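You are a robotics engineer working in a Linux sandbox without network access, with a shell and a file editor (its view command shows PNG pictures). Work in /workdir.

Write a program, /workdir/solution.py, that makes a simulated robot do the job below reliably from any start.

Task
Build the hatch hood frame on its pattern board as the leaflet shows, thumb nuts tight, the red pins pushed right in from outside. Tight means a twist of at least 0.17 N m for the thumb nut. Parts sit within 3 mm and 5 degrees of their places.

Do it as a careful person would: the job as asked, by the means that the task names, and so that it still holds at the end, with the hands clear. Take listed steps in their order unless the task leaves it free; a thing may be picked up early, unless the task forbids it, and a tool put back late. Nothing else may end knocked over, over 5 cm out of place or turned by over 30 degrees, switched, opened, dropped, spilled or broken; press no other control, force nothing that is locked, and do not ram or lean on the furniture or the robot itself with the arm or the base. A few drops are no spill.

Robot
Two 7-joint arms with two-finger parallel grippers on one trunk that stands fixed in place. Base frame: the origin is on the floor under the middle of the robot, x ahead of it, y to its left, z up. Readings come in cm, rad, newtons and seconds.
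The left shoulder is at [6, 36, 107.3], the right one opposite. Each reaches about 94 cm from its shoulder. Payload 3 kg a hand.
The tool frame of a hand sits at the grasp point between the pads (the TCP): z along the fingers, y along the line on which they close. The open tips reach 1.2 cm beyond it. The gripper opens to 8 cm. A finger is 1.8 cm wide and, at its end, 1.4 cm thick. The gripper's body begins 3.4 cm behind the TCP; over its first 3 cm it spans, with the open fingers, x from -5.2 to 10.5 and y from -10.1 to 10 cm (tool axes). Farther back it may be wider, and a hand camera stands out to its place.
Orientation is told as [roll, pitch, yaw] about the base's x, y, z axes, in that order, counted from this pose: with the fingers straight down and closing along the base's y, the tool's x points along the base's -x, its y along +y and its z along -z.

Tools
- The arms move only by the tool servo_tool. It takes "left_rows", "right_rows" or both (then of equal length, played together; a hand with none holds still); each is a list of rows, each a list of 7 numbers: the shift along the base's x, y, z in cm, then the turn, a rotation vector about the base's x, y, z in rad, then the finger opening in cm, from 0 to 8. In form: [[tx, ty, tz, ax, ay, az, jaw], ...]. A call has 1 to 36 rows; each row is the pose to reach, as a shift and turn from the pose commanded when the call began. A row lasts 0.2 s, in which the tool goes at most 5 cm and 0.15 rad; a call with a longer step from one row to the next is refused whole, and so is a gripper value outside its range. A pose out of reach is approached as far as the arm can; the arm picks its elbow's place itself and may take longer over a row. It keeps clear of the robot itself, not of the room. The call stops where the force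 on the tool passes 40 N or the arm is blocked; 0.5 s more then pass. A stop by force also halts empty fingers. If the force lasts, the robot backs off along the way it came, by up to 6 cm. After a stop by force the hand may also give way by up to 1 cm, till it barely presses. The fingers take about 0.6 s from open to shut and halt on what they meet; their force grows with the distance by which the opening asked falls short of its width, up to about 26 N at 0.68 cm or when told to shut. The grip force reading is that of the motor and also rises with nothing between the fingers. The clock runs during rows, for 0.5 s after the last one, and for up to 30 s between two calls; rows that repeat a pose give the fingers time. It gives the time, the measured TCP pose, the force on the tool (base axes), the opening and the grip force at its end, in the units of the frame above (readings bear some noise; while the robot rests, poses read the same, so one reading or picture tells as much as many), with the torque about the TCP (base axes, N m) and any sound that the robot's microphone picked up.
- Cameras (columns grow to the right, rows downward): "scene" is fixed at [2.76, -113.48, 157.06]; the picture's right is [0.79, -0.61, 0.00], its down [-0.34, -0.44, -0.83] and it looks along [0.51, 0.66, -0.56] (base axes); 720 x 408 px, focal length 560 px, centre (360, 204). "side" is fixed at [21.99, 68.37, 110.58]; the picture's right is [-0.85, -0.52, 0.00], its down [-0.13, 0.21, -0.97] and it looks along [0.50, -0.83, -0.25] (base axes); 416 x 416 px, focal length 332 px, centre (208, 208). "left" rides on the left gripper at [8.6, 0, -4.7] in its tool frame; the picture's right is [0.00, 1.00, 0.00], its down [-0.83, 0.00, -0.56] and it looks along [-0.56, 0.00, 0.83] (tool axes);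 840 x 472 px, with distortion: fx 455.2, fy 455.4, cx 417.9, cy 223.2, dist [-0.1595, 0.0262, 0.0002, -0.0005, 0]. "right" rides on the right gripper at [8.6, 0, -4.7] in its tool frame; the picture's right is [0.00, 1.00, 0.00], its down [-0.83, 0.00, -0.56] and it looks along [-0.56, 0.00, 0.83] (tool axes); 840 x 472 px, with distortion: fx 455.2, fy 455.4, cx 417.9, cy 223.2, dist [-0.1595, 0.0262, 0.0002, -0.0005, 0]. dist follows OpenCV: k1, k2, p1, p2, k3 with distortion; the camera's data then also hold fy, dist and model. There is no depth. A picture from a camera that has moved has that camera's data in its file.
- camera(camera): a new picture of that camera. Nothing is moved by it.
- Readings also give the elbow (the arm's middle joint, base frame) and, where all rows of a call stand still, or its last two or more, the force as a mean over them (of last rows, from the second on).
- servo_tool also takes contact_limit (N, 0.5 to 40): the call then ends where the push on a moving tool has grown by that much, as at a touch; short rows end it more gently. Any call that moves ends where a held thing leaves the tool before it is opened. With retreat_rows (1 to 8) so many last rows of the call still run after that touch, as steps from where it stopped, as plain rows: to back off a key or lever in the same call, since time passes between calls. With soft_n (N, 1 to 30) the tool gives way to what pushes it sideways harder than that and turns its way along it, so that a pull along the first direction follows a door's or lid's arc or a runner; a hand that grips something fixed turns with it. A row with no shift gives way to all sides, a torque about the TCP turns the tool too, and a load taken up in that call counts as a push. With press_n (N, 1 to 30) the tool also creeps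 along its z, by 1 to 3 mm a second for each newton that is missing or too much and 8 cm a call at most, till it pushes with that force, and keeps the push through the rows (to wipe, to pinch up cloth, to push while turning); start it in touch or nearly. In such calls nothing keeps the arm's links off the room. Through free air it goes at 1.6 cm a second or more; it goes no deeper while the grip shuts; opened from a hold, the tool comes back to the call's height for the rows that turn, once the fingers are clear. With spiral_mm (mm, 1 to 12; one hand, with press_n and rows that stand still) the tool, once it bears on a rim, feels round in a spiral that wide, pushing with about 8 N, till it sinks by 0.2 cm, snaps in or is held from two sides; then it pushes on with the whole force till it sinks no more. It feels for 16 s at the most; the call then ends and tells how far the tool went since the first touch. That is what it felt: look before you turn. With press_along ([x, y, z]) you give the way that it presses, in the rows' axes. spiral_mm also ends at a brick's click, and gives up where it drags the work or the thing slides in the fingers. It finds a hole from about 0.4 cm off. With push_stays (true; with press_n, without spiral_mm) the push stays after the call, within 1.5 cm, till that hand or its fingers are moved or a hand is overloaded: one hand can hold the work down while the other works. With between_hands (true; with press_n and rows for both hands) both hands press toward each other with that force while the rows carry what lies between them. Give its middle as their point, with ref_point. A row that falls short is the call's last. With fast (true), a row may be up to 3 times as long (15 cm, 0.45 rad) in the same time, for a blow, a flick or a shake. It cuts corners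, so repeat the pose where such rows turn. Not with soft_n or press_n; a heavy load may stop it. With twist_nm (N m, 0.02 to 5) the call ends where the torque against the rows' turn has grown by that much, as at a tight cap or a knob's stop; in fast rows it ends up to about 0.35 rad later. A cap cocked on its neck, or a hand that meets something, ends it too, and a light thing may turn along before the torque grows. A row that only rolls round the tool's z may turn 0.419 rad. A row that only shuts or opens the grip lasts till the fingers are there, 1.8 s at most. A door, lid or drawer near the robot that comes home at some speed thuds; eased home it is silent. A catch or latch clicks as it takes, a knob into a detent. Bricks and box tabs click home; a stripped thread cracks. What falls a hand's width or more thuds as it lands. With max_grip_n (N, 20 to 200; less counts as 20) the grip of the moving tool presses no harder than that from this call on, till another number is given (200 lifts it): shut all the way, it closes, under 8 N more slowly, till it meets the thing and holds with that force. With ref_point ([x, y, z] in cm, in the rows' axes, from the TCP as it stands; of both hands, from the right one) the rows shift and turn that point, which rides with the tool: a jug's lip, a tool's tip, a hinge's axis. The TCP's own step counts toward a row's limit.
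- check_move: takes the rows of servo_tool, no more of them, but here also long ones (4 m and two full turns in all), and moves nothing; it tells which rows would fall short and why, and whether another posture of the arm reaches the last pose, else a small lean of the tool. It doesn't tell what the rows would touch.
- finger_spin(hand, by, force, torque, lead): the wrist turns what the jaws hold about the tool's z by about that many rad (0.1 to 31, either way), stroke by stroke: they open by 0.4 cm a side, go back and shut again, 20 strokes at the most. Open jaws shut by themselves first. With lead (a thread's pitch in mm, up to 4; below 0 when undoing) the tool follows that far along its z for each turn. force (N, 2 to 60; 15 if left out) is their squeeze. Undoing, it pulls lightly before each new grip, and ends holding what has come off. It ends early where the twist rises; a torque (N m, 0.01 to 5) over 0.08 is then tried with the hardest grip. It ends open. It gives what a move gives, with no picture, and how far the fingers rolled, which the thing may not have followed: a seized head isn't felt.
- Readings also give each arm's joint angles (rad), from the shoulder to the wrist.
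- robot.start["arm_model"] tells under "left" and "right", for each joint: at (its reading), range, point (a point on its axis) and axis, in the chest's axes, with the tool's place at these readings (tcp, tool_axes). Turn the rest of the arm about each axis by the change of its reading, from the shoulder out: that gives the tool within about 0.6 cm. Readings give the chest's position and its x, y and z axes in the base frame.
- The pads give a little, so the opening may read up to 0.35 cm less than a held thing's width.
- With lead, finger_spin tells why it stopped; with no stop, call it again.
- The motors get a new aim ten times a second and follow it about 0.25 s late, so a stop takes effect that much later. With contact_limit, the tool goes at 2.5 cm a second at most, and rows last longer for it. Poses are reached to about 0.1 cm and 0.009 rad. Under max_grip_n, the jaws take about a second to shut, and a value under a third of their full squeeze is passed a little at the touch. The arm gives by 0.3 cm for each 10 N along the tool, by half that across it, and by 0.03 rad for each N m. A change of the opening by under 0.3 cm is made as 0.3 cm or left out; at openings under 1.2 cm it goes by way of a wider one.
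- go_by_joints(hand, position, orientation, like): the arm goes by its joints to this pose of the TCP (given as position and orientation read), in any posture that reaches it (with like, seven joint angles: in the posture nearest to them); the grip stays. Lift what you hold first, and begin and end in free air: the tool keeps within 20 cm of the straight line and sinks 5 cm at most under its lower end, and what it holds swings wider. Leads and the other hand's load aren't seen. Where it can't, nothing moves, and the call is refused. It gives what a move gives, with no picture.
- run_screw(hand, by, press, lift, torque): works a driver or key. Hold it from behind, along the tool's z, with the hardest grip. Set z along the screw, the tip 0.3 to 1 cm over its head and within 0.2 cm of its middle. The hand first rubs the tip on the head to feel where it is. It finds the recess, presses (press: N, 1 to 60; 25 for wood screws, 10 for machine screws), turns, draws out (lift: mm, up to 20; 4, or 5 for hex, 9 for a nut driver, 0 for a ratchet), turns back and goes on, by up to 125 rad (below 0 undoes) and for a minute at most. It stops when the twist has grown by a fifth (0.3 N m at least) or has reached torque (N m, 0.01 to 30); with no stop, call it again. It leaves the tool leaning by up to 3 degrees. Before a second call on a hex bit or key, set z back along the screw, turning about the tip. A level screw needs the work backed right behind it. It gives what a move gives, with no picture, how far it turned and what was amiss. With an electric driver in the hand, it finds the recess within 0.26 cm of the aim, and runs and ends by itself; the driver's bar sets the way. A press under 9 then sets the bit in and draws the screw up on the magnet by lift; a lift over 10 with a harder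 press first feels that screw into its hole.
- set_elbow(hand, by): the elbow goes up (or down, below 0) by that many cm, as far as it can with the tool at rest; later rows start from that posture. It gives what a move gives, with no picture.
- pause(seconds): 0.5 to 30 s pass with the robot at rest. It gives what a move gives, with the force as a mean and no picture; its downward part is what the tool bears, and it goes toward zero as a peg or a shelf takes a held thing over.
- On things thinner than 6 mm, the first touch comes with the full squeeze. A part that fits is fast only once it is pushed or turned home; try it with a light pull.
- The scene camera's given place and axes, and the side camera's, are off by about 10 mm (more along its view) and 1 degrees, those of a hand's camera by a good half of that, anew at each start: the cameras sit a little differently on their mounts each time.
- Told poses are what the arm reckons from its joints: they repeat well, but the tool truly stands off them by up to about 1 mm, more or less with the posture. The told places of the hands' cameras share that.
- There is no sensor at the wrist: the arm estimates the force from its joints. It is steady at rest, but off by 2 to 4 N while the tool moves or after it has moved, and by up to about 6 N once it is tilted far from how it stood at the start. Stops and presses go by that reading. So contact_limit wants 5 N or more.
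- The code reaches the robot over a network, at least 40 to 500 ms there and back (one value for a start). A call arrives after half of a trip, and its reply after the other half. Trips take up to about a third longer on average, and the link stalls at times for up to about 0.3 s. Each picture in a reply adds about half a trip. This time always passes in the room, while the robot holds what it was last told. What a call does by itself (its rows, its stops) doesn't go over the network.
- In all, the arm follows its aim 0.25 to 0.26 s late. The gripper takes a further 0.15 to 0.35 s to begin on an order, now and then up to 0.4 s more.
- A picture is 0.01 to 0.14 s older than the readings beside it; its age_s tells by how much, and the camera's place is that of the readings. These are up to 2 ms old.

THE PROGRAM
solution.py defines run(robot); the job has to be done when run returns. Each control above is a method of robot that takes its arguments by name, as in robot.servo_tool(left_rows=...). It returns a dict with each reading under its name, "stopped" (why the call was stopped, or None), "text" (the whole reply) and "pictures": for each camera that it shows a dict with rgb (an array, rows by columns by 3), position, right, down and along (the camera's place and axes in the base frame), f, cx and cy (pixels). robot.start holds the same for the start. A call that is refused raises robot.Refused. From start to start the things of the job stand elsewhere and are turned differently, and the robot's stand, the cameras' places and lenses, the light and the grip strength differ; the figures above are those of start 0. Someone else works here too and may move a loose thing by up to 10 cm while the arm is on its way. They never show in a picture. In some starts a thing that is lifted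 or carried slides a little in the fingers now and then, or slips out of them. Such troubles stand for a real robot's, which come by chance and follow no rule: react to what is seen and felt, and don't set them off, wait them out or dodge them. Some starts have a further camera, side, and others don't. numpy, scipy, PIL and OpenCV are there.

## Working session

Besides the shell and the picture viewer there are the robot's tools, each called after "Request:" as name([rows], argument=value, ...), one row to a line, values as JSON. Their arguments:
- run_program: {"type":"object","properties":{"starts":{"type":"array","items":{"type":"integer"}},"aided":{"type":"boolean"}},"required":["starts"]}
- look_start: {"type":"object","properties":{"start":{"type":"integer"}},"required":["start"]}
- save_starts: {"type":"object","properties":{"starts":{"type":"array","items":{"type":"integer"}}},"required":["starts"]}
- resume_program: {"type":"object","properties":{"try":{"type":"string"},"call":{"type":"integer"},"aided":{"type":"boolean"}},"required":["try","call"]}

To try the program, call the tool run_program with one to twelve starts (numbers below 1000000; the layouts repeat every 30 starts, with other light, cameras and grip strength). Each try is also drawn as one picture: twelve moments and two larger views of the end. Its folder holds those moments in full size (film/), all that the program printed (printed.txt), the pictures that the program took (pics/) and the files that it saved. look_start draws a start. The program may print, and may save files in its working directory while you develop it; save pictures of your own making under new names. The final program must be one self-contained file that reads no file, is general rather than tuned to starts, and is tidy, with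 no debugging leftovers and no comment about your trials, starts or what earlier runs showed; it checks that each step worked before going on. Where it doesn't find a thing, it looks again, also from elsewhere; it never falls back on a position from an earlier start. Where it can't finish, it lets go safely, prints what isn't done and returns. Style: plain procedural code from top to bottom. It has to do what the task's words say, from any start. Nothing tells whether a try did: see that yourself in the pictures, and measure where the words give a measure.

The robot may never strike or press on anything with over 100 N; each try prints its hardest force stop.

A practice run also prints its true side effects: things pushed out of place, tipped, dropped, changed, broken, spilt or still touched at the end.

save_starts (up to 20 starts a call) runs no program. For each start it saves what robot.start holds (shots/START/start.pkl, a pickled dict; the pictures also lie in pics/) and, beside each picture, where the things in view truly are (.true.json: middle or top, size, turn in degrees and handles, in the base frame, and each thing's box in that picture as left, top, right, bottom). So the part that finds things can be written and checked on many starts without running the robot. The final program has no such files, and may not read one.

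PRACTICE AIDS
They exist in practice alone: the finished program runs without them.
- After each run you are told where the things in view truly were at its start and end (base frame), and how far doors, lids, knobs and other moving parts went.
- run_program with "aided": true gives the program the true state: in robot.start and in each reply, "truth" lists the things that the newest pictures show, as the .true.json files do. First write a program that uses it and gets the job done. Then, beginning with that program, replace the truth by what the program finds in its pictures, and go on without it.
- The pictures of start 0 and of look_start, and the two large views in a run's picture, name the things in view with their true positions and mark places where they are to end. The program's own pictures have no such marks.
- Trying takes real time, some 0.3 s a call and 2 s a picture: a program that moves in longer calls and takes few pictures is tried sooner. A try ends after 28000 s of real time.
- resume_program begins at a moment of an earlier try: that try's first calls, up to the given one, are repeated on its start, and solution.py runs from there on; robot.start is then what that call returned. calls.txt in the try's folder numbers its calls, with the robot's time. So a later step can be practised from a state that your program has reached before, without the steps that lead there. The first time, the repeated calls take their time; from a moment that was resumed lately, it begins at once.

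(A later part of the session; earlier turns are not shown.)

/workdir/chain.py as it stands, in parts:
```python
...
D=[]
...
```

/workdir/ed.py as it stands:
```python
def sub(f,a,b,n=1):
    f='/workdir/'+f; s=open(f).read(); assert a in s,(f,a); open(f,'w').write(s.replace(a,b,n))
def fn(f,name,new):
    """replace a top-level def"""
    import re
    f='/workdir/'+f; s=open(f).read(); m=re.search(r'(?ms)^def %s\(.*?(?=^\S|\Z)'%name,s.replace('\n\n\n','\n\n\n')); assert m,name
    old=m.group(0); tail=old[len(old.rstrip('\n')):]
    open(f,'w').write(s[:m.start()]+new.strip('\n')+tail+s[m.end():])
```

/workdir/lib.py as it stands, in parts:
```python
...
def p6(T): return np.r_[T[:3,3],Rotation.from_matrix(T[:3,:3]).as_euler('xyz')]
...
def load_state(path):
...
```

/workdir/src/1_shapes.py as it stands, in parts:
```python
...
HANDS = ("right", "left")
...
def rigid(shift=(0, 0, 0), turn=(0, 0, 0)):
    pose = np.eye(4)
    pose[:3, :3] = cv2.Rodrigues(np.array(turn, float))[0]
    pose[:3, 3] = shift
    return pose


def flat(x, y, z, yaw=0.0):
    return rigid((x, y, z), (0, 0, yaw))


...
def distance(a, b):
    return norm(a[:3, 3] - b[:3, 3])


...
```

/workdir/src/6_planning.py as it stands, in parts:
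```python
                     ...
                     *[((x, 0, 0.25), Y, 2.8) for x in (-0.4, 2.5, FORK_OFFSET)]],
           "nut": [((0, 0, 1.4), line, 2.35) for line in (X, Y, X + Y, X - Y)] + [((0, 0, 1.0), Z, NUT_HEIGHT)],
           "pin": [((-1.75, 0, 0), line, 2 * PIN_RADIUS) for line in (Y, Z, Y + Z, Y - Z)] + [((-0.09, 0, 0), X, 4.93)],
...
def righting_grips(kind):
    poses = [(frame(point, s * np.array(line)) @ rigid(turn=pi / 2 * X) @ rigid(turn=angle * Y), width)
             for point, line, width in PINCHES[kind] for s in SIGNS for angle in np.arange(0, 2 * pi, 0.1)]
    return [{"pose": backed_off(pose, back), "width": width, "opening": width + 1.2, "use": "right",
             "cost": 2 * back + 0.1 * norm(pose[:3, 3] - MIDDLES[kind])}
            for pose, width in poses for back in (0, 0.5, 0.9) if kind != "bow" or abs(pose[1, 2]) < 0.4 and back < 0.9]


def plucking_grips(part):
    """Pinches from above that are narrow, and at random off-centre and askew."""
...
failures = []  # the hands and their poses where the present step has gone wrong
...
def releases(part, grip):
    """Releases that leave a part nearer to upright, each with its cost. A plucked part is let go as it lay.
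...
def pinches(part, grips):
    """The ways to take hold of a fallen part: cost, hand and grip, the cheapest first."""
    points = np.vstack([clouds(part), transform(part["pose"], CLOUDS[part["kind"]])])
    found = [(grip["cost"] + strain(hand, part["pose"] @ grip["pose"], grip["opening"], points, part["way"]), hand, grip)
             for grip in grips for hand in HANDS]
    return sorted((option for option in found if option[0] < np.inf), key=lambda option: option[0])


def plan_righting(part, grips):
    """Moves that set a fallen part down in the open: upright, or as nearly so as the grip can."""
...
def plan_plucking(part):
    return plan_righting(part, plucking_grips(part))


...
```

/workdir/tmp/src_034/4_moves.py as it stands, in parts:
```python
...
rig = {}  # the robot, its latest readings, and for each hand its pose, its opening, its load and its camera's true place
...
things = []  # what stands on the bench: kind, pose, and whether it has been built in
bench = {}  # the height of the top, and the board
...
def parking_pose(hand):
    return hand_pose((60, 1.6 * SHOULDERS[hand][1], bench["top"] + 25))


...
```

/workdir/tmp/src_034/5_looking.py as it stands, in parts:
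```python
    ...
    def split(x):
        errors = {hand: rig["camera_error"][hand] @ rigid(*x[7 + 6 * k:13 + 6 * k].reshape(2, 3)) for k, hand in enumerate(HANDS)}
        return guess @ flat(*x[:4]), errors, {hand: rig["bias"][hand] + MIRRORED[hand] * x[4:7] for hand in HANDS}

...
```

```bash
cd /workdir && cat src/3_arms.py src/4_moves.py
```

```text
# ---------------------------------------------------------------- the arms

MIRRORED = {"right": 1, "left": -1}
SHOULDERS = {"right": np.array([6.0, -36.0, 107.3]), "left": np.array([6.0, 36.0, 107.3])}
UPPER_ARM, FOREARM, FOREARM_KINK, WRIST_BACK, WRIST_OFFSET = 32.66, 39.28, 0.212, 20.7, 8.8
LONGEST_SPAN = 71.4
ROLL_MIDDLE, ROLL_RANGE = {"right": 0.785, "left": -0.785}, 2.86
FINGERS_DOWN = rigid(turn=pi * Y)
CAMERA = frame((8.6, 0, -4.75), (-0.5624, 0, 0.8269)) @ flat(0, 0, 0, pi / 2)
CAMERA_SOLIDS = [rod_solid((2.8, 0, -9.3), (8.6, 0, -6.9), 0.7), (CAMERA @ rigid(-1.05 * Z), np.array([1.5, 1.45, 1.15]), False)]
HAND_SOLIDS = {hand: [box_solid((-2.2, 2.2), (-10.1, 10.1), (-6.5, -3.4)), box_solid((-3.2, 3.2), (-10.2, 10.2), (-10.8, -6.5)),
                      box_solid((-5.2, -2.2), (-1.7, 1.7), (-8.1, -4.5)), box_solid((-1, 1), (0, 13 * side), (-11.3, -9.5)),
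                      box_solid((-2.5, 2.5), (0, -8.8 * side), (-15.5, -10.8)), rod_solid((0, 0, -10.8), (0, 0, -16), 4.5)]
               for hand, side in MIRRORED.items()}


def hand_pose(position, yaw=0.0, lean=(0, 0, 0)):
    """A hand that points down with this yaw, and is then leaned by a turn about a level axis."""
    return rigid(position, lean) @ flat(0, 0, 0, yaw) @ FINGERS_DOWN


def posture(hand, pose):
    """How the arm stands with its forearm untwisted: elbow, wrist frame, span of the arm, roll of the hand, bend of the wrist."""
    shoulder, fingers = SHOULDERS[hand], pose[:3, 2]
    to_flange = pose[:3, 3] - WRIST_BACK * fingers - shoulder
    out = unit(to_flange - fingers * (to_flange @ fingers))
    wrist = shoulder + to_flange - WRIST_OFFSET * out
    span, line = norm(wrist - shoulder), unit(wrist - shoulder)
    along = max(-UPPER_ARM, min((span ** 2 + UPPER_ARM ** 2 - FOREARM ** 2) / (2 * span), UPPER_ARM))
    elbow = shoulder + along * line - np.sqrt(UPPER_ARM ** 2 - along ** 2) * unit(fingers - line * (fingers @ line))
    roll = ROLL_MIDDLE[hand] + wrap(np.arctan2(-out @ pose[:3, 1], -out @ pose[:3, 0]) - ROLL_MIDDLE[hand])
    bend = np.arctan2((wrist - elbow) @ out, (wrist - elbow) @ fingers) - FOREARM_KINK
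    return elbow, frame(wrist, fingers, cross(out, fingers)), span, roll, bend


def reachable(hand, pose, spare=0.0):
    _, wrist, span, roll, bend = posture(hand, pose)
    return (26 < span < LONGEST_SPAN - spare and abs(roll - ROLL_MIDDLE[hand]) < ROLL_RANGE - 0.2 - 0.2 * spare
            and bend > -0.3 and abs(wrist[2, 1]) < 0.88 - 0.1 * spare and wrist[2, 0] > -0.9 and pose[2, 2] < -0.35)


def crampedness(hand, pose):
    """Grows to 1 as the upper arm comes upright, where its joints are apt to spin."""
    return np.clip((15 - norm((posture(hand, pose)[0] - SHOULDERS[hand])[:2])) / 6, 0, 1)


def grown(solids, by):
    return [(at, half + by, is_round) for at, half, is_round in solids]


def finger_solids(opening):
    return [box_solid((-width, width), (s * opening / 2, s * (opening / 2 + thickness)), zs) for s in SIGNS
            for width, thickness, zs in ((0.9, 1.4, (-0.5, 1.2)), (1.0, 2.0, (-1.8, -0.5)), (1.05, 2.6, (-3.4, -1.8)))]


def arm_solids(hand, pose):
    """The solids from the gripper's body up to the elbow."""
    elbow, wrist, *_ = posture(hand, pose)
    centre, side, back = wrist[:3, 3], MIRRORED[hand] * wrist[:3, 1], unit(elbow - wrist[:3, 3])
    housing = box_solid((-13.2, 0), (-4.6, 4.6), (-8.2, 5.1))
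    return [(pose @ at, half, is_round) for at, half, is_round in HAND_SOLIDS[hand] + CAMERA_SOLIDS] + [
        (wrist @ housing[0], *housing[1:]), rod_solid(centre - 5.6 * side, centre + 12.5 * side, 5.4),
        rod_solid(centre + 8.5 * side, centre + 5 * side + 20 * back, 4.2), rod_solid(centre + 14 * back, elbow, 6.5)]


def gap(solids, points, limit=3.0):
    """The least distance from the points to the solids, if under the limit; below zero for a point inside."""
    centres = np.array([at[:3, 3] for at, _, _ in solids])
    radii = np.array([norm(half) for _, half, _ in solids]) + limit
    if len(points):
        points = points[cv2.inRange(points[None], (centres - radii[:, None]).min(0), (centres + radii[:, None]).max(0))[0] > 0]
    near = (points ** 2).sum(1) - 2 * centres @ points.T < (radii ** 2 - (centres ** 2).sum(1))[:, None]
    for (at, half, is_round), mask in zip(solids, near):
        if mask.any():
            local = np.abs((points[mask] - at[:3, 3]) @ at[:3, :3])
            if is_round:
                local[:, 0], local[:, 1] = np.hypot(local[:, 0], local[:, 1]), -9
            beyond = local - half
            limit = min(limit, (norm(np.maximum(beyond, 0), axis=1) + np.minimum(beyond.max(1), 0)).min())
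    return limit


def lowest(solids):
    return min(at[2, 3] - (np.hypot(*at[2, :2]) * half[0] + abs(at[2, 2]) * half[2] if is_round else np.abs(at[2, :3]) @ half)
               for at, half, is_round in solids)


def yaw_and_lean(hand, pose):
    """The arguments of hand_pose for this pose, with the yaw counted within the range of the wrist."""
    axis = cross(-Z, pose[:3, 2])
    lean = unit(axis) * np.arctan2(norm(axis), -pose[2, 2])
    yaw = yaw_of(rigid(turn=-lean) @ pose @ FINGERS_DOWN)
    x, y, _ = pose[:3, 3] - SHOULDERS[hand]
    expected = np.arctan2(y, x) + posture(hand, pose)[3]
    return expected + wrap(yaw - expected), lean


def between(hand, start, end, step, turn):
    """Poses from start, which is left out, to end, at most step and turn apart."""
    (yaw0, lean0), (yaw1, lean1) = yaw_and_lean(hand, start), yaw_and_lean(hand, end)
    count = int(max(distance(start, end) / step, (abs(yaw1 - yaw0) + norm(lean1 - lean0)) / turn)) + 1
    return [hand_pose(start[:3, 3] + t * (end[:3, 3] - start[:3, 3]), yaw0 + t * (yaw1 - yaw0), lean0 + t * (lean1 - lean0))
            for t in np.arange(1, count + 1) / count]


# ---------------------------------------------------------------- moving

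rig = {}  # the robot, its latest readings, and for each hand its pose, its opening, its load and its camera's true place


class Trouble(Exception):
    """A step did not work."""


def reading(hand, name):
    return np.array(rig["readings"][f"{hand}_{name}"], float)


def read_pose(hand):
    turn = Rotation.from_euler("xyz", reading(hand, "orientation")).as_rotvec()
    return rigid(reading(hand, "position"), turn) @ FINGERS_DOWN


def tool(hand):
    return rig["pose"][hand]


def command(name, **arguments):
    try:
        reply = getattr(rig["robot"], name)(**arguments)
    except rig["robot"].Refused as refusal:
        raise Trouble(f"the robot refused a move ({refusal})") from refusal
    rig["readings"].update(reply)
    return reply


def catch_up(hand):
    """Takes the measured pose for the commanded one if they have drifted apart, as they do when the hand gives way at a stop."""
    if distance(read_pose(hand), tool(hand)) > 0.25:
        rig["pose"][hand] = read_pose(hand)


def play(hand, poses, **options):
    """Runs the hand through the poses, a row for each. Returns whether it was stopped.

    Rows count from the pose last commanded, which is the measured one only after a stop.
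    """
    for k in range(0, len(poses), 36):
        start, batch = tool(hand), poses[k:k + 36]
        rows = [[*(pose[:3, 3] - start[:3, 3]), *turn_between(start, pose), rig["opening"][hand]] for pose in batch]
        reply = command("servo_tool", **{f"{hand}_rows": np.round(rows, 4).tolist()}, **options)
        if reply["stopped"] or "out of reach" in reply["text"]:
            rig["pose"][hand] = read_pose(hand)
            return True
        rig["pose"][hand] = batch[-1]
    return False


def move(hand, *targets, step=3.0, turn=0.12, **options):
    """Straight moves from target to target."""
    poses = [tool(hand)]
    for target in targets:
        if not np.allclose(poses[-1], target):
            poses += between(hand, poses[-1], target, step, turn)
    return play(hand, poses[1:] + poses[-1:], **options)


def set_fingers(hand, opening, **options):
    rig["opening"][hand] = opening
    play(hand, [tool(hand)] * 3, **options)
    return float(reading(hand, "finger_gap"))


# ---------------------------------------------------------------- keeping clear

things = []  # what stands on the bench: kind, pose, and whether it has been built in
bench = {}  # the height of the top, and the board


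def robot_solids(hand, pose, opening):
    return [(pose @ at, half, is_round) for at, half, is_round in finger_solids(opening)] + arm_solids(hand, pose)


def clouds(left_out=None):
    """Points on all things but one."""
    return np.vstack([transform(thing["pose"], CLOUDS[thing["kind"]]) for thing in things if thing is not left_out])


def round_arm(hand, pose, opening, loaded):
    """Points well round an arm, also where it will lower its load."""
    return np.vstack([surface_points(shape(solids=grown(robot_solids(hand, shifted(pose, -down * Z), opening), 4.0)), 2.5)
                      for down in ((0, 4) if loaded else (0,))])


def obstacles(hand, left_out=None):
    other = OTHER[hand]
    return np.vstack([clouds(left_out), round_arm(other, tool(other), rig["opening"][other], rig["held"][other])])


def room(hand, pose, opening, points, load=()):
    """The room that is left round the arm, beyond a margin that grows from the fingers to the elbow."""
    solids = robot_solids(hand, pose, opening)
    groups = [(solids[:6], 0.05), (solids[6:-4], 0.35), (solids[-4:], 1.3)]
    if load:
        groups.append(([(pose @ at, half, is_round) for at, half, is_round in load], 0.0))
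    return min(min(gap(group, points), lowest(group) - bench["top"]) - margin for group, margin in groups)


def within_reach(hand, pose):
    """The pose, drawn toward the shoulder as far as the arm needs."""
    inward = unit((SHOULDERS[hand] - pose[:3, 3]) * (1, 1, 0))
    return shifted(pose, inward * 1.2 * max(0.0, posture(hand, pose)[2] - LONGEST_SPAN + 0.5))


def route(hand, start, goal, opening, points, load=(), fussy=True, low=False):
    """The corners of a free way from start to goal, or None.

    If fussy, it is the best one for length and room. If low, it keeps near the bench, so that a dropped load won't roll far.
    """
    ends = [(pose, room(hand, pose, opening, points, load)) for pose in (start, goal)]
    known = {}

    def tightness(pose):
        key = pose.round(3).tobytes()
        if key not in known:
            left = room(hand, pose, opening, points, load) if reachable(hand, pose, -0.6) else -np.inf
            needed = min(0.3, *(min(there, 0.2) - 0.2 + 0.03 * distance(pose, end) for end, there in ends))
            height, safe_height = pose[2, 3] - bench["top"], min(8.0, *(0.5 * distance(pose, end) for end, _ in ends))
            cost = max(0.0, 1.2 - left) ** 2 + 0.02 * (2 * height if low else max(0.0, safe_height - height))
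            known[key] = np.inf if left < needed else cost + 0.05 * crampedness(hand, pose)
        return known[key]

    def cost_of(way, limit):
        cost = 0.04 * sum(map(distance, way, way[1:]))
        for a, b in zip(way, way[1:]):
            for pose in between(hand, a, b, 1.5, 0.12) if cost < limit and not np.allclose(a, b) else ():
                cost += tightness(pose) if cost < limit else 0
        return cost

    def at_height(pose, height):
        return within_reach(hand, shifted(pose, (height - pose[2, 3]) * Z))

    def exits(pose):
        sideways = [shifted(pose, 7 * side) for side in (-X, X, -Y, Y)]
        return [pose, *sorted(sideways, key=lambda out: cost_of([pose, out, at_height(out, out[2, 3] + 12)], np.inf))[:2]]

    ways, (bottom, top) = [[start, goal]], sorted((start[2, 3], goal[2, 3]))
    for first, last, lift in itertools.product(exits(start), exits(goal), (0, 1.5, 3, 5, 7.5, 11, 15, 19, 24)):
        if top + lift < bench["top"] + 42:
            ways.append([start, first, at_height(first, top + lift), at_height(last, top + lift), last, goal])
    line = between(hand, start, goal, 1.5, 0.12)
    for share, lift in itertools.product((0.2, 0.35, 0.5, 0.65, 0.8), (0, 1.3, 2.5) if low else ()):
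        foot = at_height(line[int(share * len(line))], bottom + lift)
        ways += [[start, at_height(start, bottom + lift), foot, *steep, goal] for steep in ([], [at_height(foot, top)])]
    least, best = np.inf, None
    for way in sorted(ways, key=lambda way: sum(map(distance, way, way[1:]))):
        cost = cost_of(way, least)
        if cost < least:
            least, best = cost - 0.2 if fussy else 0, way[1:]
    return best


def follow_route(hand, goal):
    catch_up(hand)
    held = rig["held"][hand]
    load = solids_of(held["kind"], held["in_hand"]) if held else ()
    opening = float(reading(hand, "finger_gap")) if held else rig["opening"][hand]
    corners = route(hand, tool(hand), goal, opening, obstacles(hand, held), load, low=bool(held) and held["kind"] == "nut")
    if corners is None:
        raise Trouble(f"there is no free way for the {hand} hand")
    if move(hand, *corners, step=2.0 if held else 3.5) or distance(read_pose(hand), goal) > 1:
        raise Trouble(f"the {hand} hand was stopped on its way")


def travel(hand, goal):
    """Takes the hand, with what it holds, to the goal by a free way.

    The clearances are reckoned with the elbow up and the upper arm not spun round, so both are put right if they have drifted.
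    """
    follow_route(hand, goal)
    if abs(reading(hand, "joint angles")[0]) > 1.7:
        follow_route(hand, hand_pose((48, 1.4 * SHOULDERS[hand][1], bench["top"] + 38)))
        command("go_by_joints", hand=hand, like=[0, 0, 0, 2, 0, 1.1, 0],
                **{name: reading(hand, name).tolist() for name in ("position", "orientation")})
        rig["pose"][hand] = read_pose(hand)
        follow_route(hand, goal)
    if norm(reading(hand, "elbow") - posture(hand, goal)[0]) > 7:
        command("set_elbow", hand=hand, by=30)


def parking_pose(hand):
    return hand_pose((60, 1.6 * SHOULDERS[hand][1], bench["top"] + 25))


def park(hand):
    if distance(tool(hand), parking_pose(hand)) > 1:
        travel(hand, parking_pose(hand))
```

```bash
cd /workdir && cat src/1_shapes.py
```

```text
"""Builds the hatch hood frame: pads, deck mounts, thumb nuts, bows, pins and battens.

Parts are found and measured by fitting their edges in the pictures of the hand cameras.
Lengths are in cm, angles in rad, and poses are 4 x 4 matrices in the base frame.
"""
import itertools

import cv2
import numpy as np
from numpy import pi
from numpy.linalg import inv, norm
from scipy.optimize import least_squares
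from scipy.spatial import KDTree
from scipy.spatial.transform import Rotation

X, Y, Z = np.eye(3)
HANDS = ("right", "left")
OTHER = {"right": "left", "left": "right"}


# ---------------------------------------------------------------- poses

def unit(v):
    return v / np.sqrt((v * v).sum(-1, keepdims=True) + 1e-18)


def cross(a, b):
    """As np.cross, but quicker."""
    a, b = np.asarray(a).T, np.asarray(b).T
    return np.array([a[1] * b[2] - a[2] * b[1], a[2] * b[0] - a[0] * b[2], a[0] * b[1] - a[1] * b[0]]).T


def rigid(shift=(0, 0, 0), turn=(0, 0, 0)):
    pose = np.eye(4)
    pose[:3, :3] = cv2.Rodrigues(np.array(turn, float))[0]
    pose[:3, 3] = shift
    return pose


def flat(x, y, z, yaw=0.0):
    return rigid((x, y, z), (0, 0, yaw))


def frame(origin, z_axis, y_hint=None):
    """The pose at origin with this z axis and its y axis nearest to the hint."""
    z = unit(np.array(z_axis, float))
    if y_hint is None:
        y_hint = Y if abs(z[1]) < 0.9 else X
    x = unit(cross(y_hint, z))
    pose = np.eye(4)
    pose[:3] = np.array([x, cross(z, x), z, origin]).T
    return pose


def shifted(pose, shift):
    return rigid(shift) @ pose


def turned(pose, turn, about):
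    return rigid(about) @ rigid(turn=turn) @ rigid(-np.asarray(about)) @ pose


def transform(pose, points):
    return np.asarray(points, float) @ pose[:3, :3].T + pose[:3, 3]


def turn_between(start, end):
    return Rotation.from_matrix(end[:3, :3] @ start[:3, :3].T).as_rotvec()


def between_poses(a, b, share):
    return shifted(turned(a, share * turn_between(a, b), a[:3, 3]), share * (b[:3, 3] - a[:3, 3]))


def distance(a, b):
    return norm(a[:3, 3] - b[:3, 3])


def tilt_of(pose):
    return np.arccos(np.clip(pose[2, 2], -1, 1))


def yaw_of(pose):
    return np.arctan2(pose[1, 0], pose[0, 0])


def wrap(angle):
    return (angle + pi) % (2 * pi) - pi


# ---------------------------------------------------------------- shapes
# A shape holds edge samples (point, tangent, the normals of both faces, and a signed radius
# where the edge is the contour of a rod) and solids (pose, half sizes, round or not).

def shape(edges=(), solids=()):
    return {"edges": np.vstack([np.zeros((0, 13)), *edges]), "solids": list(solids)}


def join(*shapes):
    return shape([s["edges"] for s in shapes], [solid for s in shapes for solid in s["solids"]])


def placed(pose, body):
    edges = body["edges"].copy()
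    edges[:, :12] = (edges[:, :12].reshape(-1, 3) @ pose[:3, :3].T).reshape(-1, 12)
    edges[:, :3] += pose[:3, 3]
    return shape([edges], [(pose @ at, half, is_round) for at, half, is_round in body["solids"]])


def segment(a, b, face, other_face, radius=0.0):
    a, b = np.array(a, float), np.array(b, float)
    length = norm(b - a)
    count = int(max(1, min(length / 0.14, 12), length / 0.4))
    points = a + np.outer((np.arange(count) + 0.5) / count, b - a)
    return np.c_[points, np.tile(np.r_[unit(b - a), face, other_face, radius], (count, 1))]


def circle(centre, axis, radius, walled=False):
    at = frame(centre, axis)
    angles = np.linspace(0, 2 * pi, int(max(24, 30 * radius)), endpoint=False)
    radial = np.outer(np.cos(angles), at[:3, 0]) + np.outer(np.sin(angles), at[:3, 1])
    face = np.tile(at[:3, 2], (len(angles), 1))
    return np.c_[at[:3, 3] + radius * radial, cross(face, radial), face,
                 radial if walled else face, 0 * angles]


def prism_edges(corners, z0, z1):
    corners = np.array(corners, float)
    following = np.roll(corners, -1, axis=0)
    sides = unit(cross(np.c_[following - corners, np.zeros(len(corners))], Z))
    edges = []
    for k, (a, b) in enumerate(zip(corners, following)):
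        edges += [segment([*a, z0], [*a, z1], sides[k - 1], sides[k]),
                  segment([*a, z1], [*b, z1], sides[k], Z),
                  segment([*a, z0], [*b, z0], sides[k], -Z)]
    return edges


def box_solid(xs, ys, zs):
    low, high = np.sort([xs, ys, zs], axis=1).T
    return rigid((low + high) / 2), (high - low) / 2, False


def rod_solid(a, b, radius):
    a, b = np.array(a, float), np.array(b, float)
    return frame((a + b) / 2, b - a), np.array([radius, radius, norm(b - a) / 2]), True


def box(xs, ys, zs):
    (x0, x1), (y0, y1) = sorted(xs), sorted(ys)
    return shape(prism_edges([(x0, y0), (x1, y0), (x1, y1), (x0, y1)], *zs), [box_solid(xs, ys, zs)])


def rod(a, b, radius, caps=(False, True)):
    axis = np.subtract(b, a)
    edges = [segment(a, b, Z, Z, side * radius) for side in (1, -1)]
    edges += [circle(end, side * axis, radius, walled=True)
              for end, side, shown in zip((a, b), (-1, 1), caps) if shown]
    return shape(edges, [rod_solid(a, b, radius)])


def hole(centre, axis, radius):
    return shape([circle(centre, axis, radius)])


def surface_points(body, step=0.45):
    """Points all over the solids of a shape, to keep the arms away from."""
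    clouds = []
    for at, half, is_round in body["solids"]:
        spacing = max(step, np.sort(half)[1] / 16)
        grid = np.stack(np.meshgrid(*[np.linspace(-1, 1, int(2 * h / spacing) + 2) for h in half]), -1)
        grid = grid[np.abs(grid).max(-1) == 1]
        if is_round:
            grid[:, :2] = unit(grid[:, :2]) * np.abs(grid[:, :2]).max(1, keepdims=True)
        clouds.append(transform(at, grid * half))
    return np.vstack(clouds)


# ---------------------------------------------------------------- the kit

SIGNS = (1, -1)
CORNERS = list(itertools.product(SIGNS, SIGNS))
BOARD_THICKNESS, PAD_THICKNESS, PLATE_THICKNESS = 1.2, 1.2, 0.5
STUD_X, STUD_Y, STUD_HEIGHT = 5.8, 13.0, 3.0
FORK_OFFSET, FORK_HALF_WIDTH, PIN_HEIGHT = 5.2, 0.94, 2.2
BOW_HEIGHT, PEG_SPACING = 15.0, 5.5
NUT_HEIGHT, PIN_LENGTH, PIN_RADIUS = 2.0, 2.38, 0.74


def board_shape():
    pieces = [box((-13.5, 13.5), (-17, 17), (-BOARD_THICKNESS, 0))]
    for grow in (-0.06, 0.06):
        line = [(sx * 8.19 + (1.48 + grow) * np.cos(a), sy * 7.98 + (1.48 + grow) * np.sin(a), 0)
                for k, (sx, sy) in enumerate([(1, 1), (-1, 1), (-1, -1), (1, -1)])
                for a in np.linspace(k * pi / 2, (k + 1) * pi / 2, 5)]
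        pieces.append(shape([segment(line[k - 1], line[k], Z, Z) for k in range(len(line))]))
    for sx, sy in CORNERS:
        x, y = sx * STUD_X, sy * STUD_Y
        pieces += [hole((sx * 12.2, sy * 9.0, 0.02), Z, 0.39), rod((x, y, 0), (x, y, STUD_HEIGHT), 0.26)]
    return join(*pieces)


def pad_shape():
    top = PAD_THICKNESS
    return join(box((-13.2, 13.2), (-1.8, 1.8), (0, top)),
                *[hole((s * STUD_X, 0, z), face, 0.345) for s in SIGNS for z, face in ((top, Z), (0, -Z))],
                *[rod((s * 8.3, 0, top), (s * 8.3, 0, 1.9), 0.25) for s in SIGNS])


def mount_shape():
    """The origin lies under the stud hole, and x points to the fork."""
    top, fork = PLATE_THICKNESS, FORK_OFFSET
    pieces = [box((-1.4, 6.8), (-1.4, 1.4), (0, top))]
    pieces += [hole((x, 0, z), face, 0.345) for x in (0, 2.5) for z, face in ((top, Z), (0, -Z))]
    for s in SIGNS:
        pieces += [box((fork - 1.36, fork + 1.36), (s * 0.47, s * FORK_HALF_WIDTH), (top, 3.28)),
                   box((fork + s * 1.06, fork + s * 1.36), (-0.47, 0.47), (top, 1.6)),
                   hole((fork, s * FORK_HALF_WIDTH, PIN_HEIGHT), s * Y, 0.36),
                   hole((fork, s * 0.47, PIN_HEIGHT), -s * Y, 0.36)]
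    return join(*pieces)


def nut_shape():
    collar, bore = 0.65, NUT_HEIGHT - 0.1
    knob = rod((0, 0, collar), (0, 0, NUT_HEIGHT), 1.17, caps=(True, True))
    return join(shape([knob["edges"]], [rod_solid((0, 0, collar), (0, 0, bore), 1.17)]),
                rod((0, 0, 0), (0, 0, collar), 0.755, caps=(True, False)),
                hole((0, 0, NUT_HEIGHT), Z, 0.42), hole((0, 0, bore), Z, 0.32), hole((0, 0, 0), -Z, 0.34))


def bow_shape():
    """The origin lies midway between the feet, and y runs from foot to foot."""
    bend, top = 5.0, BOW_HEIGHT
    pieces = [rod((0, bend - STUD_Y, top), (0, STUD_Y - bend, top), 1.09, caps=(False, False))]
    for s in SIGNS:
        y = s * STUD_Y
        arc = [(0, y - s * bend * (1 - np.cos(a)), top - bend * (1 - np.sin(a))) for a in np.linspace(0, pi / 2, 11)]
        line = [(0, y, 6.4)] + arc
        pieces += [rod(a, b, 1.09, caps=(False, False)) for a, b in zip(line, line[1:])]
        pieces += [rod((0, y, 3.85), (0, y, 6.35), 1.39), box((-1, 1), (y - 0.4, y + 0.4), (0, 3.2)),
                   hole((0, y + 0.4, 1.7), Y, 0.36), hole((0, y - 0.4, 1.7), -Y, 0.36)]
    pieces += [rod((0, k * PEG_SPACING, top + 1.1), (0, k * PEG_SPACING, top + 2.55), 0.27) for k in (-1, 0, 1)]
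    return join(*pieces)


def pin_shape():
    """The origin lies on the face of the collar, and x points to the tip."""
    octagon = [(0.8 * np.cos(a), 0.8 * np.sin(a)) for a in np.arange(0.5, 8) * pi / 4]
    along_x = frame((0, 0, 0), X, Z)
    pieces = [rod((0, 0, 0), (PIN_LENGTH, 0, 0), 0.3, caps=(False, False)), hole((PIN_LENGTH + 0.05, 0, 0), X, 0.13),
              rod((-1.0, 0, 0), (-0.31, 0, 0), 0.545, caps=(False, False))]
    for back, front in ((-0.31, 0.0), (-2.55, -1.0)):
        solid = rod_solid((0, 0, back), (0, 0, front), PIN_RADIUS - 0.02)
        pieces.append(placed(along_x, shape(prism_edges(octagon, back, front), [solid])))
    return join(*pieces)


def batten_shape():
    return join(box((-12.8, 12.8), (-1, 1), (0, 1.05)), *[hole((s * 11, 0, 1.05), Z, 0.395) for s in SIGNS])


def rack_shape():
    pieces = [box((-15.0, 15.0), (-5.66, 5.66), (0, 0.8))]
    for sx, sy in CORNERS:
        xs, ys, zs = sx * np.array([11.9, 12.45, 13.55, 14.1]), sy * np.array([1.89, 2.45, 4.75, 5.31]), (0.8, 2.6)
        walls = [box_solid(*sides, zs) for k in (0, 2) for sides in ((xs[k:k + 2], ys[::3]), (xs[::3], ys[k:k + 2]))]
        pieces += [shape([box(xs[::3], ys[::3], zs)["edges"]], walls), hole((sx * 6.0, sy * 4.46, 0.82), Z, 0.39)]
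    return join(*pieces)


def weight_shape():
    """The red weight, which is no part of the job."""
    return join(rod((0, 0, 0), (0, 0, 1.4), 3.7, caps=(True, True)), rod((0, 0, 1.4), (0, 0, 3.8), 1.1), rod((0, 0, 3.8), (0, 0, 5.4), 1.5))


def leaflet_shape():
    """The leaning leaflet, from its lower edge."""
    return placed(rigid(turn=0.53 * Y), box((0, 0.6), (-21.2, 21.2), (0, 31.5)))


SHAPES = {"board": board_shape(), "pad": pad_shape(), "mount": mount_shape(), "nut": nut_shape(),
          "bow": bow_shape(), "pin": pin_shape(), "batten": batten_shape(), "rack": rack_shape(), "weight": weight_shape(),
          "leaflet": leaflet_shape(), "unseen": join(*[box((-20, 20), (s * 28, s * 55), (0, 19)) for s in SIGNS])}
CLOUDS = {kind: surface_points(body) for kind, body in SHAPES.items()}
MIDDLES = {kind: cloud.mean(0) for kind, cloud in CLOUDS.items()}
RADII = {kind: norm(cloud - MIDDLES[kind], axis=1).max() for kind, cloud in CLOUDS.items()}


def solids_of(kind, pose):
    return [(pose @ at, half, is_round) for at, half, is_round in SHAPES[kind]["solids"]]


def middle_of(kind, pose):
    return transform(pose, MIDDLES[kind])
```

```bash
cd /workdir && export OMP_NUM_THREADS=1 OPENBLAS_NUM_THREADS=1 && cat > t71.py <<'E'
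from chain import *
st,k,pose,res=D[106]; load_state(st); n=int(st.split('/s')[-1]); failures.clear(); part=things[k]
rig['pose']={h:parking_pose(h) for h in HANDS}
for spot in [(-2,4,0),(-2,0,0),(-18.5,4,-1.2),(-14,-40,-1.2),(-6,-26,-1.2),(-18.5,23,-1.2)]:
  for yaw in (0,0.4):
    part['pose']=pose=bench['board']@flat(*spot[:2],spot[2]+1.9,yaw)@rigid(turn=pi*X)
    P=pinches(part,righting_grips('nut'))
    R=[(c,h,g,r) for c,h,g in P for r in releases(part,g)]
    print(spot,yaw,len(P),len(R),max([round(np.arccos(-(pose@g['pose'])[2,2]),2) for c,h,g in P],default=None))
    for c,h,g,r in R[:2]: print('   ',round(c,1),h,p6(pose@g['pose']).round(2),(g['pose'][:3,3]).round(2),r[0],r[2])
E
timeout 500 python -W ignore t71.py
```

```text
(-2, 4, 0) 0 48 9 0.43
    3.2 right [73.56 -6.94 76.54  3.14  0.31  3.14] [-0.28 -0.    0.54] 10.128854155916866 1.6812417707788456
    3.3 right [73.84 -7.19 76.55 -3.14  0.27 -1.57] [0.   0.24 0.53] 10.71372546957629 1.9736774276085574
(-2, 4, 0) 0.4 32 1 0.27
    3.3 right [73.74 -7.17 76.55 -3.14  0.27 -1.96] [-0.17  0.17  0.53] 10.71372546957629 1.9736774276085578
(-2, 0, 0) 0 52 10 0.63
    3.2 right [ 73.66 -11.12  76.55  -3.14   0.27  -2.36] [-0.17  0.17  0.53] 10.71372546957629 1.9736774276085578
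    3.2 right [ 73.56 -10.94  76.54   3.14   0.31   3.14] [-0.28 -0.    0.54] 10.128854155916866 1.6812417707788456
(-2, 0, 0) 0.4 30 0 0.23
(-18.5, 4, -1.2) 0 17 0 0.17
(-18.5, 4, -1.2) 0.4 25 0 0.17
(-14, -40, -1.2) 0 25 0 0.17
(-14, -40, -1.2) 0.4 24 0 0.17
(-6, -26, -1.2) 0 0 0 None
(-6, -26, -1.2) 0.4 0 0 None
(-18.5, 23, -1.2) 0 21 0 0.17
(-18.5, 23, -1.2) 0.4 22 0 0.17
```

```bash
cd /workdir && export OMP_NUM_THREADS=1 OPENBLAS_NUM_THREADS=1 && cat > e1.py <<'E'
from ed import *
f='src/6_planning.py'
sub(f,'[((0, 0, 1.4), line, 2.35) for line','[((0, 0, 1.05), line, 2.35) for line')
sub(f,'''    return plan_righting(part, plucking_grips(part))
''','''    return [option for option in plan_righting(part, plucking_grips(part)) if distance(option[-1]["pose"], part["pose"]) > 5]
''')
E
python e1.py && timeout 300 python -W ignore t71.py | grep -v '^   ' && timeout 250 python -W ignore chain.py 104 130 106 112
```

```text
(-2, 4, 0) 0 124 43 0.79
(-2, 4, 0) 0.4 103 22 0.69
(-2, 0, 0) 0 128 43 0.83
(-2, 0, 0) 0.4 105 30 0.83
(-18.5, 4, -1.2) 0 92 26 0.63
(-18.5, 4, -1.2) 0.4 119 21 0.63
(-14, -40, -1.2) 0 94 31 0.63
(-14, -40, -1.2) 0.4 95 28 0.63
(-6, -26, -1.2) 0 0 0 None
(-6, -26, -1.2) 0.4 0 0 None
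(-18.5, 23, -1.2) 0 70 9 0.63
(-18.5, 23, -1.2) 0.4 71 13 0.63
104 034_start39/s6 nut [-17.2   4.    0.7  -3.1  -0.    3. ]: right/l(-20,3,t1.0) right/r(-18,4,t0.0) done 14s
130 034_start49/s7 nut [-17.6   4.3   0.7  -3.1  -0.    1.6]: right/l(-20,2,t0.0) done 10s
106 034_start39/s6 nut [ 2.4  7.6  1.9  3.1 -0.  -0.5]: right/r(-2,2,t1.0) done 10s
112 034_start40/s6 nut [-9.9  8.3  1.9 -3.1 -0.  -1.8]: right/r(-2,2,t1.0) done 10s
```

```bash
cd /workdir && cat src/2_vision.py
```

```text
# ---------------------------------------------------------------- edges in pictures
# A view holds a picture, its lens, the camera's pose ("eye"), the solids of the robot that may
# hide things ("arms"), and perhaps a mask of the pixels that are to be heeded ("open").

def make_view(picture):
    axes = Rotation.from_matrix(np.column_stack([picture[k] for k in ("right", "down", "along")]))
    told = rigid(picture["position"], axes.as_rotvec())
    return {"image": picture["rgb"], "told": told, "eye": told, "arms": [], "open": None,
            "focal": np.array([picture["f"], picture.get("fy", picture["f"])]),
            "centre": np.array([picture["cx"], picture["cy"]]),
            "dist": np.array(picture.get("dist", np.zeros(5)), float)}


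def smoothed(view):
    return cv2.GaussianBlur(view["image"].astype(np.float32), (0, 0), 0.7)


def project(view, points):
    """Pixels of points that are given in the camera's frame."""
    depth = np.maximum(points[..., 2], 0.5)
    x, y = np.clip(points[..., 0] / depth, -3, 3), np.clip(points[..., 1] / depth, -3, 3)
    k1, k2, p1, p2, k3 = view["dist"]
    r = x * x + y * y
    gain = 1 + r * (k1 + r * (k2 + r * k3))
    bent = np.stack([x * gain + 2 * p1 * x * y + p2 * (r + 2 * x * x),
                     y * gain + 2 * p2 * x * y + p1 * (r + 2 * y * y)], -1)
    return bent * view["focal"] + view["centre"]


def in_picture(view, points, border=4):
    pixels = project(view, points)
    size = np.array(view["image"].shape[1::-1])
    return (points[..., 2] > 1) & (pixels > border).all(-1) & (pixels < size - border).all(-1)


def sample(image, pixels):
    pixels = pixels.astype(np.float32)
    return cv2.remap(image, pixels[..., 0], pixels[..., 1], cv2.INTER_CUBIC, borderMode=cv2.BORDER_REPLICATE)


def heeded(view, pixels):
    return 1.0 if view["open"] is None else sample(view["open"], pixels)


def hidden(points, eye, solids, grow):
    """Which points have one of the solids between them and the eye."""
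    result = np.zeros(len(points), bool)
    if not solids or not len(points):
        return result
    sight = unit(points - eye)
    for at, half, is_round in solids:
        middle = at[:3, 3] - eye
        near = np.flatnonzero(~result & (middle @ middle - (sight @ middle) ** 2 < (norm(half) + 0.3) ** 2))
        if not len(near):
            continue
        start = (points[near] - at[:3, 3]) @ at[:3, :3]
        way = (eye - points[near]) @ at[:3, :3] + 1e-9
        limits = np.array([(s * (half + grow) - start) / way for s in SIGNS])
        enter, leave = limits.min(0).max(1), limits.max(0).min(1)
        if is_round:
            a, b = (way[:, :2] ** 2).sum(1), (start[:, :2] * way[:, :2]).sum(1)
            root = np.sqrt(np.maximum(b * b - a * ((start[:, :2] ** 2).sum(1) - (half[0] + grow) ** 2), 0))
            enter, leave = np.maximum(enter, (-b - root) / a), np.minimum(leave, (-b + root) / a)
        result[near] = np.maximum(enter, 0.03 / norm(way, axis=1) * (grow > 0)) < np.minimum(leave, 1)
    return result


def outline(body, eye):
    """Points and tangents of the edges that a shape shows to an eye in its own frame."""
    edges = body["edges"]
    points, tangents, radius = edges[:, :3].copy(), edges[:, 3:6], edges[:, 12:]
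    sight = eye - points
    facing = ((sight * edges[:, 6:9]).sum(1) > 0) | ((sight * edges[:, 9:12]).sum(1) > 0) | (radius[:, 0] != 0)
    across = sight - tangents * (sight * tangents).sum(1, keepdims=True)
    ratio = np.minimum(np.abs(radius) / np.maximum(norm(across, axis=1, keepdims=True), 1e-6), 1)
    points += np.abs(radius) * ratio * unit(across) + radius * np.sqrt(1 - ratio ** 2) * cross(tangents, unit(across))
    facing &= norm(across, axis=1) > 0.15 * norm(sight, axis=1)
    points, tangents = points[facing], tangents[facing]
    free = ~hidden(points, eye, body["solids"], -0.03)
    return points[free], tangents[free]


def visible_edges(view, body, pose, blockers):
    """The outline of a shape, in its own frame, without what the picture misses or other things hide."""
    to_camera = inv(view["eye"]) @ pose
    points, tangents = outline(body, inv(to_camera)[:3, 3])
    seen = transform(to_camera, points)
    keep = np.flatnonzero(in_picture(view, seen) & (heeded(view, project(view, seen)[None]) > 0.5) if len(seen) else [])
    world, eye = transform(pose, points[keep]), view["eye"][:3, 3]
    keep = keep[~(hidden(world, eye, view["arms"], 0.08) | hidden(world, eye, blockers, -0.08))]
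    keep = keep[np.linspace(0, len(keep) - 1, min(len(keep), 700)).astype(int)]
    return points[keep], tangents[keep]


def edge_candidates(view, points, tangents, reach):
    """Across each expected edge: the normal in the picture, and the offset and strength of the edges there."""
    pixels = project(view, points)
    along = unit(project(view, points + 0.01 * tangents) - pixels)
    normal = along[:, ::-1] * (-1, 1)
    steps = np.arange(-reach - 1, reach + 2.0)
    line = pixels[:, None] + steps[:, None] * normal[:, None]
    image = smoothed(view)
    gradients = (cv2.Scharr(image, -1, dx, 1 - dx, scale=1 / 96) for dx in (1, 0))
    gx, gy = (sum(sample(g, line + k * along[:, None]) for k in (-1.5, 0, 1.5)) for g in gradients)
    across, lengthwise = (((gx * d[:, :1, None] + gy * d[:, 1:, None]) ** 2).mean(2) for d in (normal, along))
    strength = np.maximum(across - 3 * lengthwise, 0) / (across + lengthwise + 9) * heeded(view, line)
    before, here, after = (np.log(across[:, k:k + len(steps) - 2] + 1e-3) for k in range(3))
    peak = (here >= before) & (here > after)
    offsets = steps[1:-1] + peak * 0.5 * (before - after) / np.minimum(before - 2 * here + after, -1e-6)
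    return normal, offsets, strength[:, 1:-1] * peak


def settle(x, jacobian, offsets, strength, widths):
    """Draws the parameters to the nearest edges, ever more narrowly. Returns them and each point's match."""
    rows = np.arange(len(offsets))
    for width in widths:
        misses = offsets - (jacobian @ x)[:, None]
        weights = strength / (1 + (misses / width) ** 2) ** 2
        best = weights.argmax(1)
        weighted = jacobian.T * weights[rows, best] / (2.0 + width ** 2)
        x = np.linalg.solve(weighted @ jacobian + np.eye(len(x)), weighted @ offsets[rows, best])
    return x, (strength * np.exp(-0.5 * ((offsets - (jacobian @ x)[:, None]) / 1.1) ** 2)).max(1)


def promising_starts(jacobian, offsets, strength, reach):
    """Among random parameters, a few distinct ones that put the outline near many edges."""
    trials = np.random.default_rng(0).normal(size=(2500, jacobian.shape[1]))
    nearness = cv2.GaussianBlur(cv2.dilate(strength.astype(np.float32), np.ones((1, 1 + 2 * (reach // 12 + 1)))), (5, 1), 0)
    nearness = np.pad(nearness, ((0, 0), (1, 1)))
    rows = np.arange(0, len(offsets), 1 + len(offsets) // 500)
    shifts = trials @ jacobian[rows].T + offsets[rows, reach]
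    columns = np.clip(np.rint(shifts - 2 * offsets[rows, reach]).astype(int) + reach + 1, 0, 2 * reach + 2)
    starts = []
    for k in np.argsort(-nearness[rows, columns].sum(1))[:80]:
        if len(starts) < 8 and all(np.abs(shifts[k] - shifts[j]).mean() > 0.08 * reach for j in starts):
            starts.append(k)
    return list(trials[starts])


def fit(body, views, place, spread, blockers=()):
    """Finds the parameters that lay a shape's outline on the edges in the views.

    place(parameters) gives the shape's pose as each view has it; the parameters are expected
    within about spread of zero. Also returns the share of the outline that met an edge, and
    the number of outline points in sight.
    """
    spread = np.array(spread, float)
    x, match = np.zeros(len(spread)), np.zeros(0)
    for stage in range(3):
        def to_cameras(at):
            return [inv(view["eye"]) @ pose for view, pose in zip(views, place(at * spread))]

        poses, nudged = to_cameras(x), [to_cameras(x + 0.01 * e) for e in np.eye(len(x))]
        seen = []
        for k, view in enumerate(views):
            points, tangents = visible_edges(view, body, view["eye"] @ poses[k], blockers)
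            if len(points) >= 5:
                here = transform(poses[k], points)
                flow = [project(view, transform(other[k], points)) - project(view, here) for other in nudged]
                seen.append((view, here, tangents @ poses[k][:3, :3].T, np.stack(flow, -1) / 0.01))
        if not seen:
            return x * spread, 0.0, 0
        typical = np.median(np.concatenate([norm(flow, axis=(1, 2)) for *_, flow in seen]))
        reach = int(np.clip(2.2 * typical, 5, (60, 9, 5)[stage]))
        found = [edge_candidates(view, points, tangents, reach) for view, points, tangents, _ in seen]
        jacobian = np.vstack([np.einsum("ni,nik->nk", f[0], s[3]) for f, s in zip(found, seen)])
        offsets, strength = (np.vstack([f[k] for f in found]) for k in (1, 2))
        offsets += (jacobian @ x)[:, None]
        fine = [2.0, 1.5, 1.2, 1.0, 1.0]
        results = [settle(x, jacobian, offsets, strength, fine)]
        if stage < 2:
            results.append(settle(x, jacobian, offsets, strength, [*np.geomspace(reach, 2.5, 7), *fine]))
        if stage == 0 and reach > 5:
            results += [settle(start, jacobian, offsets, strength, [2 + reach / 10, 2.5, *fine])
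                        for start in promising_starts(jacobian, offsets, strength, reach)]
        x, match = max(results, key=lambda r: r[1].sum() - 0.3 * r[0] @ r[0])
    return x * spread, float(match.mean()), len(match)


def fit_pose(body, views, guess, spread, blockers=(), axes=np.eye(4)):
    """Refines a pose by shifts along, and turns about, axes that are given in the shape's own frame."""
    free = np.flatnonzero(spread)

    def pose_for(values):
        change = np.zeros(6)
        change[free] = values
        return guess @ axes @ rigid(change[:3], change[3:]) @ inv(axes)

    values, quality, count = fit(body, views, lambda v: [pose_for(v)] * len(views), np.array(spread)[free], blockers)
    return pose_for(values), quality, count


# ---------------------------------------------------------------- searching the bench

def edge_map(views, area, height, scale):
    """The edges that the views agree on at one height, seen from above, by their doubled angle."""
    xs, ys = (np.arange(low + 1.5 / scale, high, 4 / scale) for low, high in area)
    grid = np.stack(np.meshgrid(xs, ys, [height], indexing="ij"), -1)[:, :, 0]
    total = np.zeros((4 * len(xs), 4 * len(ys), 3), np.float32)
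    for view in views:
        points = transform(inv(view["eye"]), grid)
        usable = in_picture(view, points)
        usable[usable] = ~hidden(grid[usable], view["eye"][:3, 3], view["arms"], 0.3)
        j, i, columns, rows = cv2.boundingRect(usable.astype(np.uint8))
        if min(columns, rows) > 2:
            coarse = np.dstack([project(view, points), usable * np.minimum(1, (40 / norm(points, axis=2)) ** 3)])
            fine = cv2.resize(coarse[i:i + rows, j:j + columns].astype(np.float32), None, fx=4, fy=4)
            weight = cv2.erode(fine[..., 2], np.ones((5, 5)), borderValue=0) * heeded(view, fine[..., :2])
            image = sample(smoothed(view), fine[..., :2])
            gx, gy = (cv2.Scharr(image, -1, dx, 1 - dx, scale=1 / 32) for dx in (0, 1))
            xx, yy, xy = (cv2.transform(a * b, np.ones((1, 3)) / 3) for a, b in ((gx, gx), (gy, gy), (gx, gy)))
            scaled = weight / (xx + yy + 60)
            total[4 * i:4 * (i + rows), 4 * j:4 * (j + columns)] += np.dstack([(xx - yy) * scaled, 2 * xy * scaled, weight])
    return total[..., :2] / np.maximum(total[..., 2:], 0.5)


def search(body, views, area, base, yaws, count, scale=7):
    """The likeliest poses of a shape that rests at height base, with their scores."""
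    points, tangents = outline(body, 1000 * Z)
    levels = np.round(points[:, 2], 1)
    common = [z for z in np.unique(levels) if np.mean(levels == z) > 0.15]
    maps = {z: edge_map(views, area, base + z, scale) for z in common}
    half = int(norm(points[:, :2], axis=1).max() * scale) + 2
    best, which = -np.inf, 0
    for number, yaw in enumerate(yaws):
        score = 0
        for z in common:
            cells = np.rint(transform(flat(0, 0, 0, yaw), points[levels == z])[:, :2] * scale).astype(int) + half
            doubled = 2 * (np.arctan2(tangents[levels == z, 1], tangents[levels == z, 0]) + yaw + pi / 2)
            for k, wave in enumerate((np.cos, np.sin)):
                kernel = np.zeros((2 * half + 1, 2 * half + 1), np.float32)
                np.add.at(kernel, tuple(cells.T), wave(doubled))
                score = score + cv2.filter2D(maps[z][..., k], -1, kernel, borderType=cv2.BORDER_CONSTANT)
        score /= np.isin(levels, common).sum()
        best, which = np.maximum(best, score), np.where(score > best, number, which)
    found = []
    for _ in range(count):
        i, j = np.unravel_index(best.argmax(), best.shape)
        found.append((flat(area[0][0] + i / scale, area[1][0] + j / scale, base, yaws[which[i, j]]), float(best[i, j])))
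        cv2.circle(best, (int(j), int(i)), int(1.2 * scale), -1, -1)
    return found


def edge_volume(views, area, heights, scale):
    """For each of eight directions, from 0 to 4, how clear an edge the views show at or next to each height and place."""
    doubled = np.arange(8) * pi / 4
    layers = []
    for height in heights:
        strength = edge_map(views, area, height, scale) @ np.float32([np.cos(doubled), np.sin(doubled)])
        layers.append(cv2.dilate(np.clip(6 * strength, 0, 4).astype(np.uint8), np.ones((3, 3)))[::2, ::2])
    return np.ascontiguousarray(np.transpose(layers, (3, 0, 1, 2)))


def search_tilted(body, views, area, levels, tilts, yaws, scale):
    """For each tilt, the likeliest poses of a shape whose lowest point lies between two levels, with their scores."""
    cell, rise, cloud = 2 / scale, 2.8 / scale, surface_points(body)
    middle = cloud.mean(0)
    rim = int(norm(cloud - middle, axis=1).max() / cell) + 2
    tallest = max(np.ptp(cloud @ tilt[2, :3]) for tilt in tilts)
    volume = edge_volume(views, area, np.arange(levels[0], levels[1] + tallest + 3 * rise, rise), scale)
    size = (int((levels[1] - levels[0]) / rise) + 1, *volume.shape[2:])
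    volume = np.pad(volume, ((0, 0), (0, 0), (rim, rim), (rim, rim)))
    found = []
    for tilt in tilts:
        lying = shifted(tilt, -transform(tilt, middle) * (1, 1, 0) - transform(tilt, cloud)[:, 2].min() * Z)
        points, tangents = outline(body, 1000 * lying[2, :3])
        chosen = np.linspace(0, len(points) - 1, 60).astype(int)
        points, tangents = transform(lying, points[chosen]), tangents[chosen] @ lying[:3, :3].T
        for sector in np.array_split(yaws, 4):
            scores = np.zeros((len(sector), *size), np.uint8)
            for yaw, score in zip(sector, scores):
                cells = np.rint(transform(flat(0, 0, 0, yaw), points) / (cell, cell, rise)).astype(int) + (rim, rim, 0)
                directions = np.rint((np.arctan2(tangents[:, 1], tangents[:, 0]) + yaw + pi / 2) * 8 / pi).astype(int) % 8
                for direction, (i, j, k) in zip(directions.tolist(), cells.clip(0).tolist()):
                    score += volume[direction, k:k + size[0], i:i + size[1], j:j + size[2]]
            best = scores.max((0, 1))
            for _ in range(2):
                i, j = np.unravel_index(best.argmax(), best.shape)
                number, k = np.unravel_index(scores[..., i, j].argmax(), scores.shape[:2])
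                at = flat(area[0][0] + i * cell, area[1][0] + j * cell, levels[0] + k * rise, sector[number])
                found.append((int(best[i, j]), at @ lying))
                cv2.circle(best, (int(j), int(i)), int(2.5 / cell), 0, -1)
    return found
```

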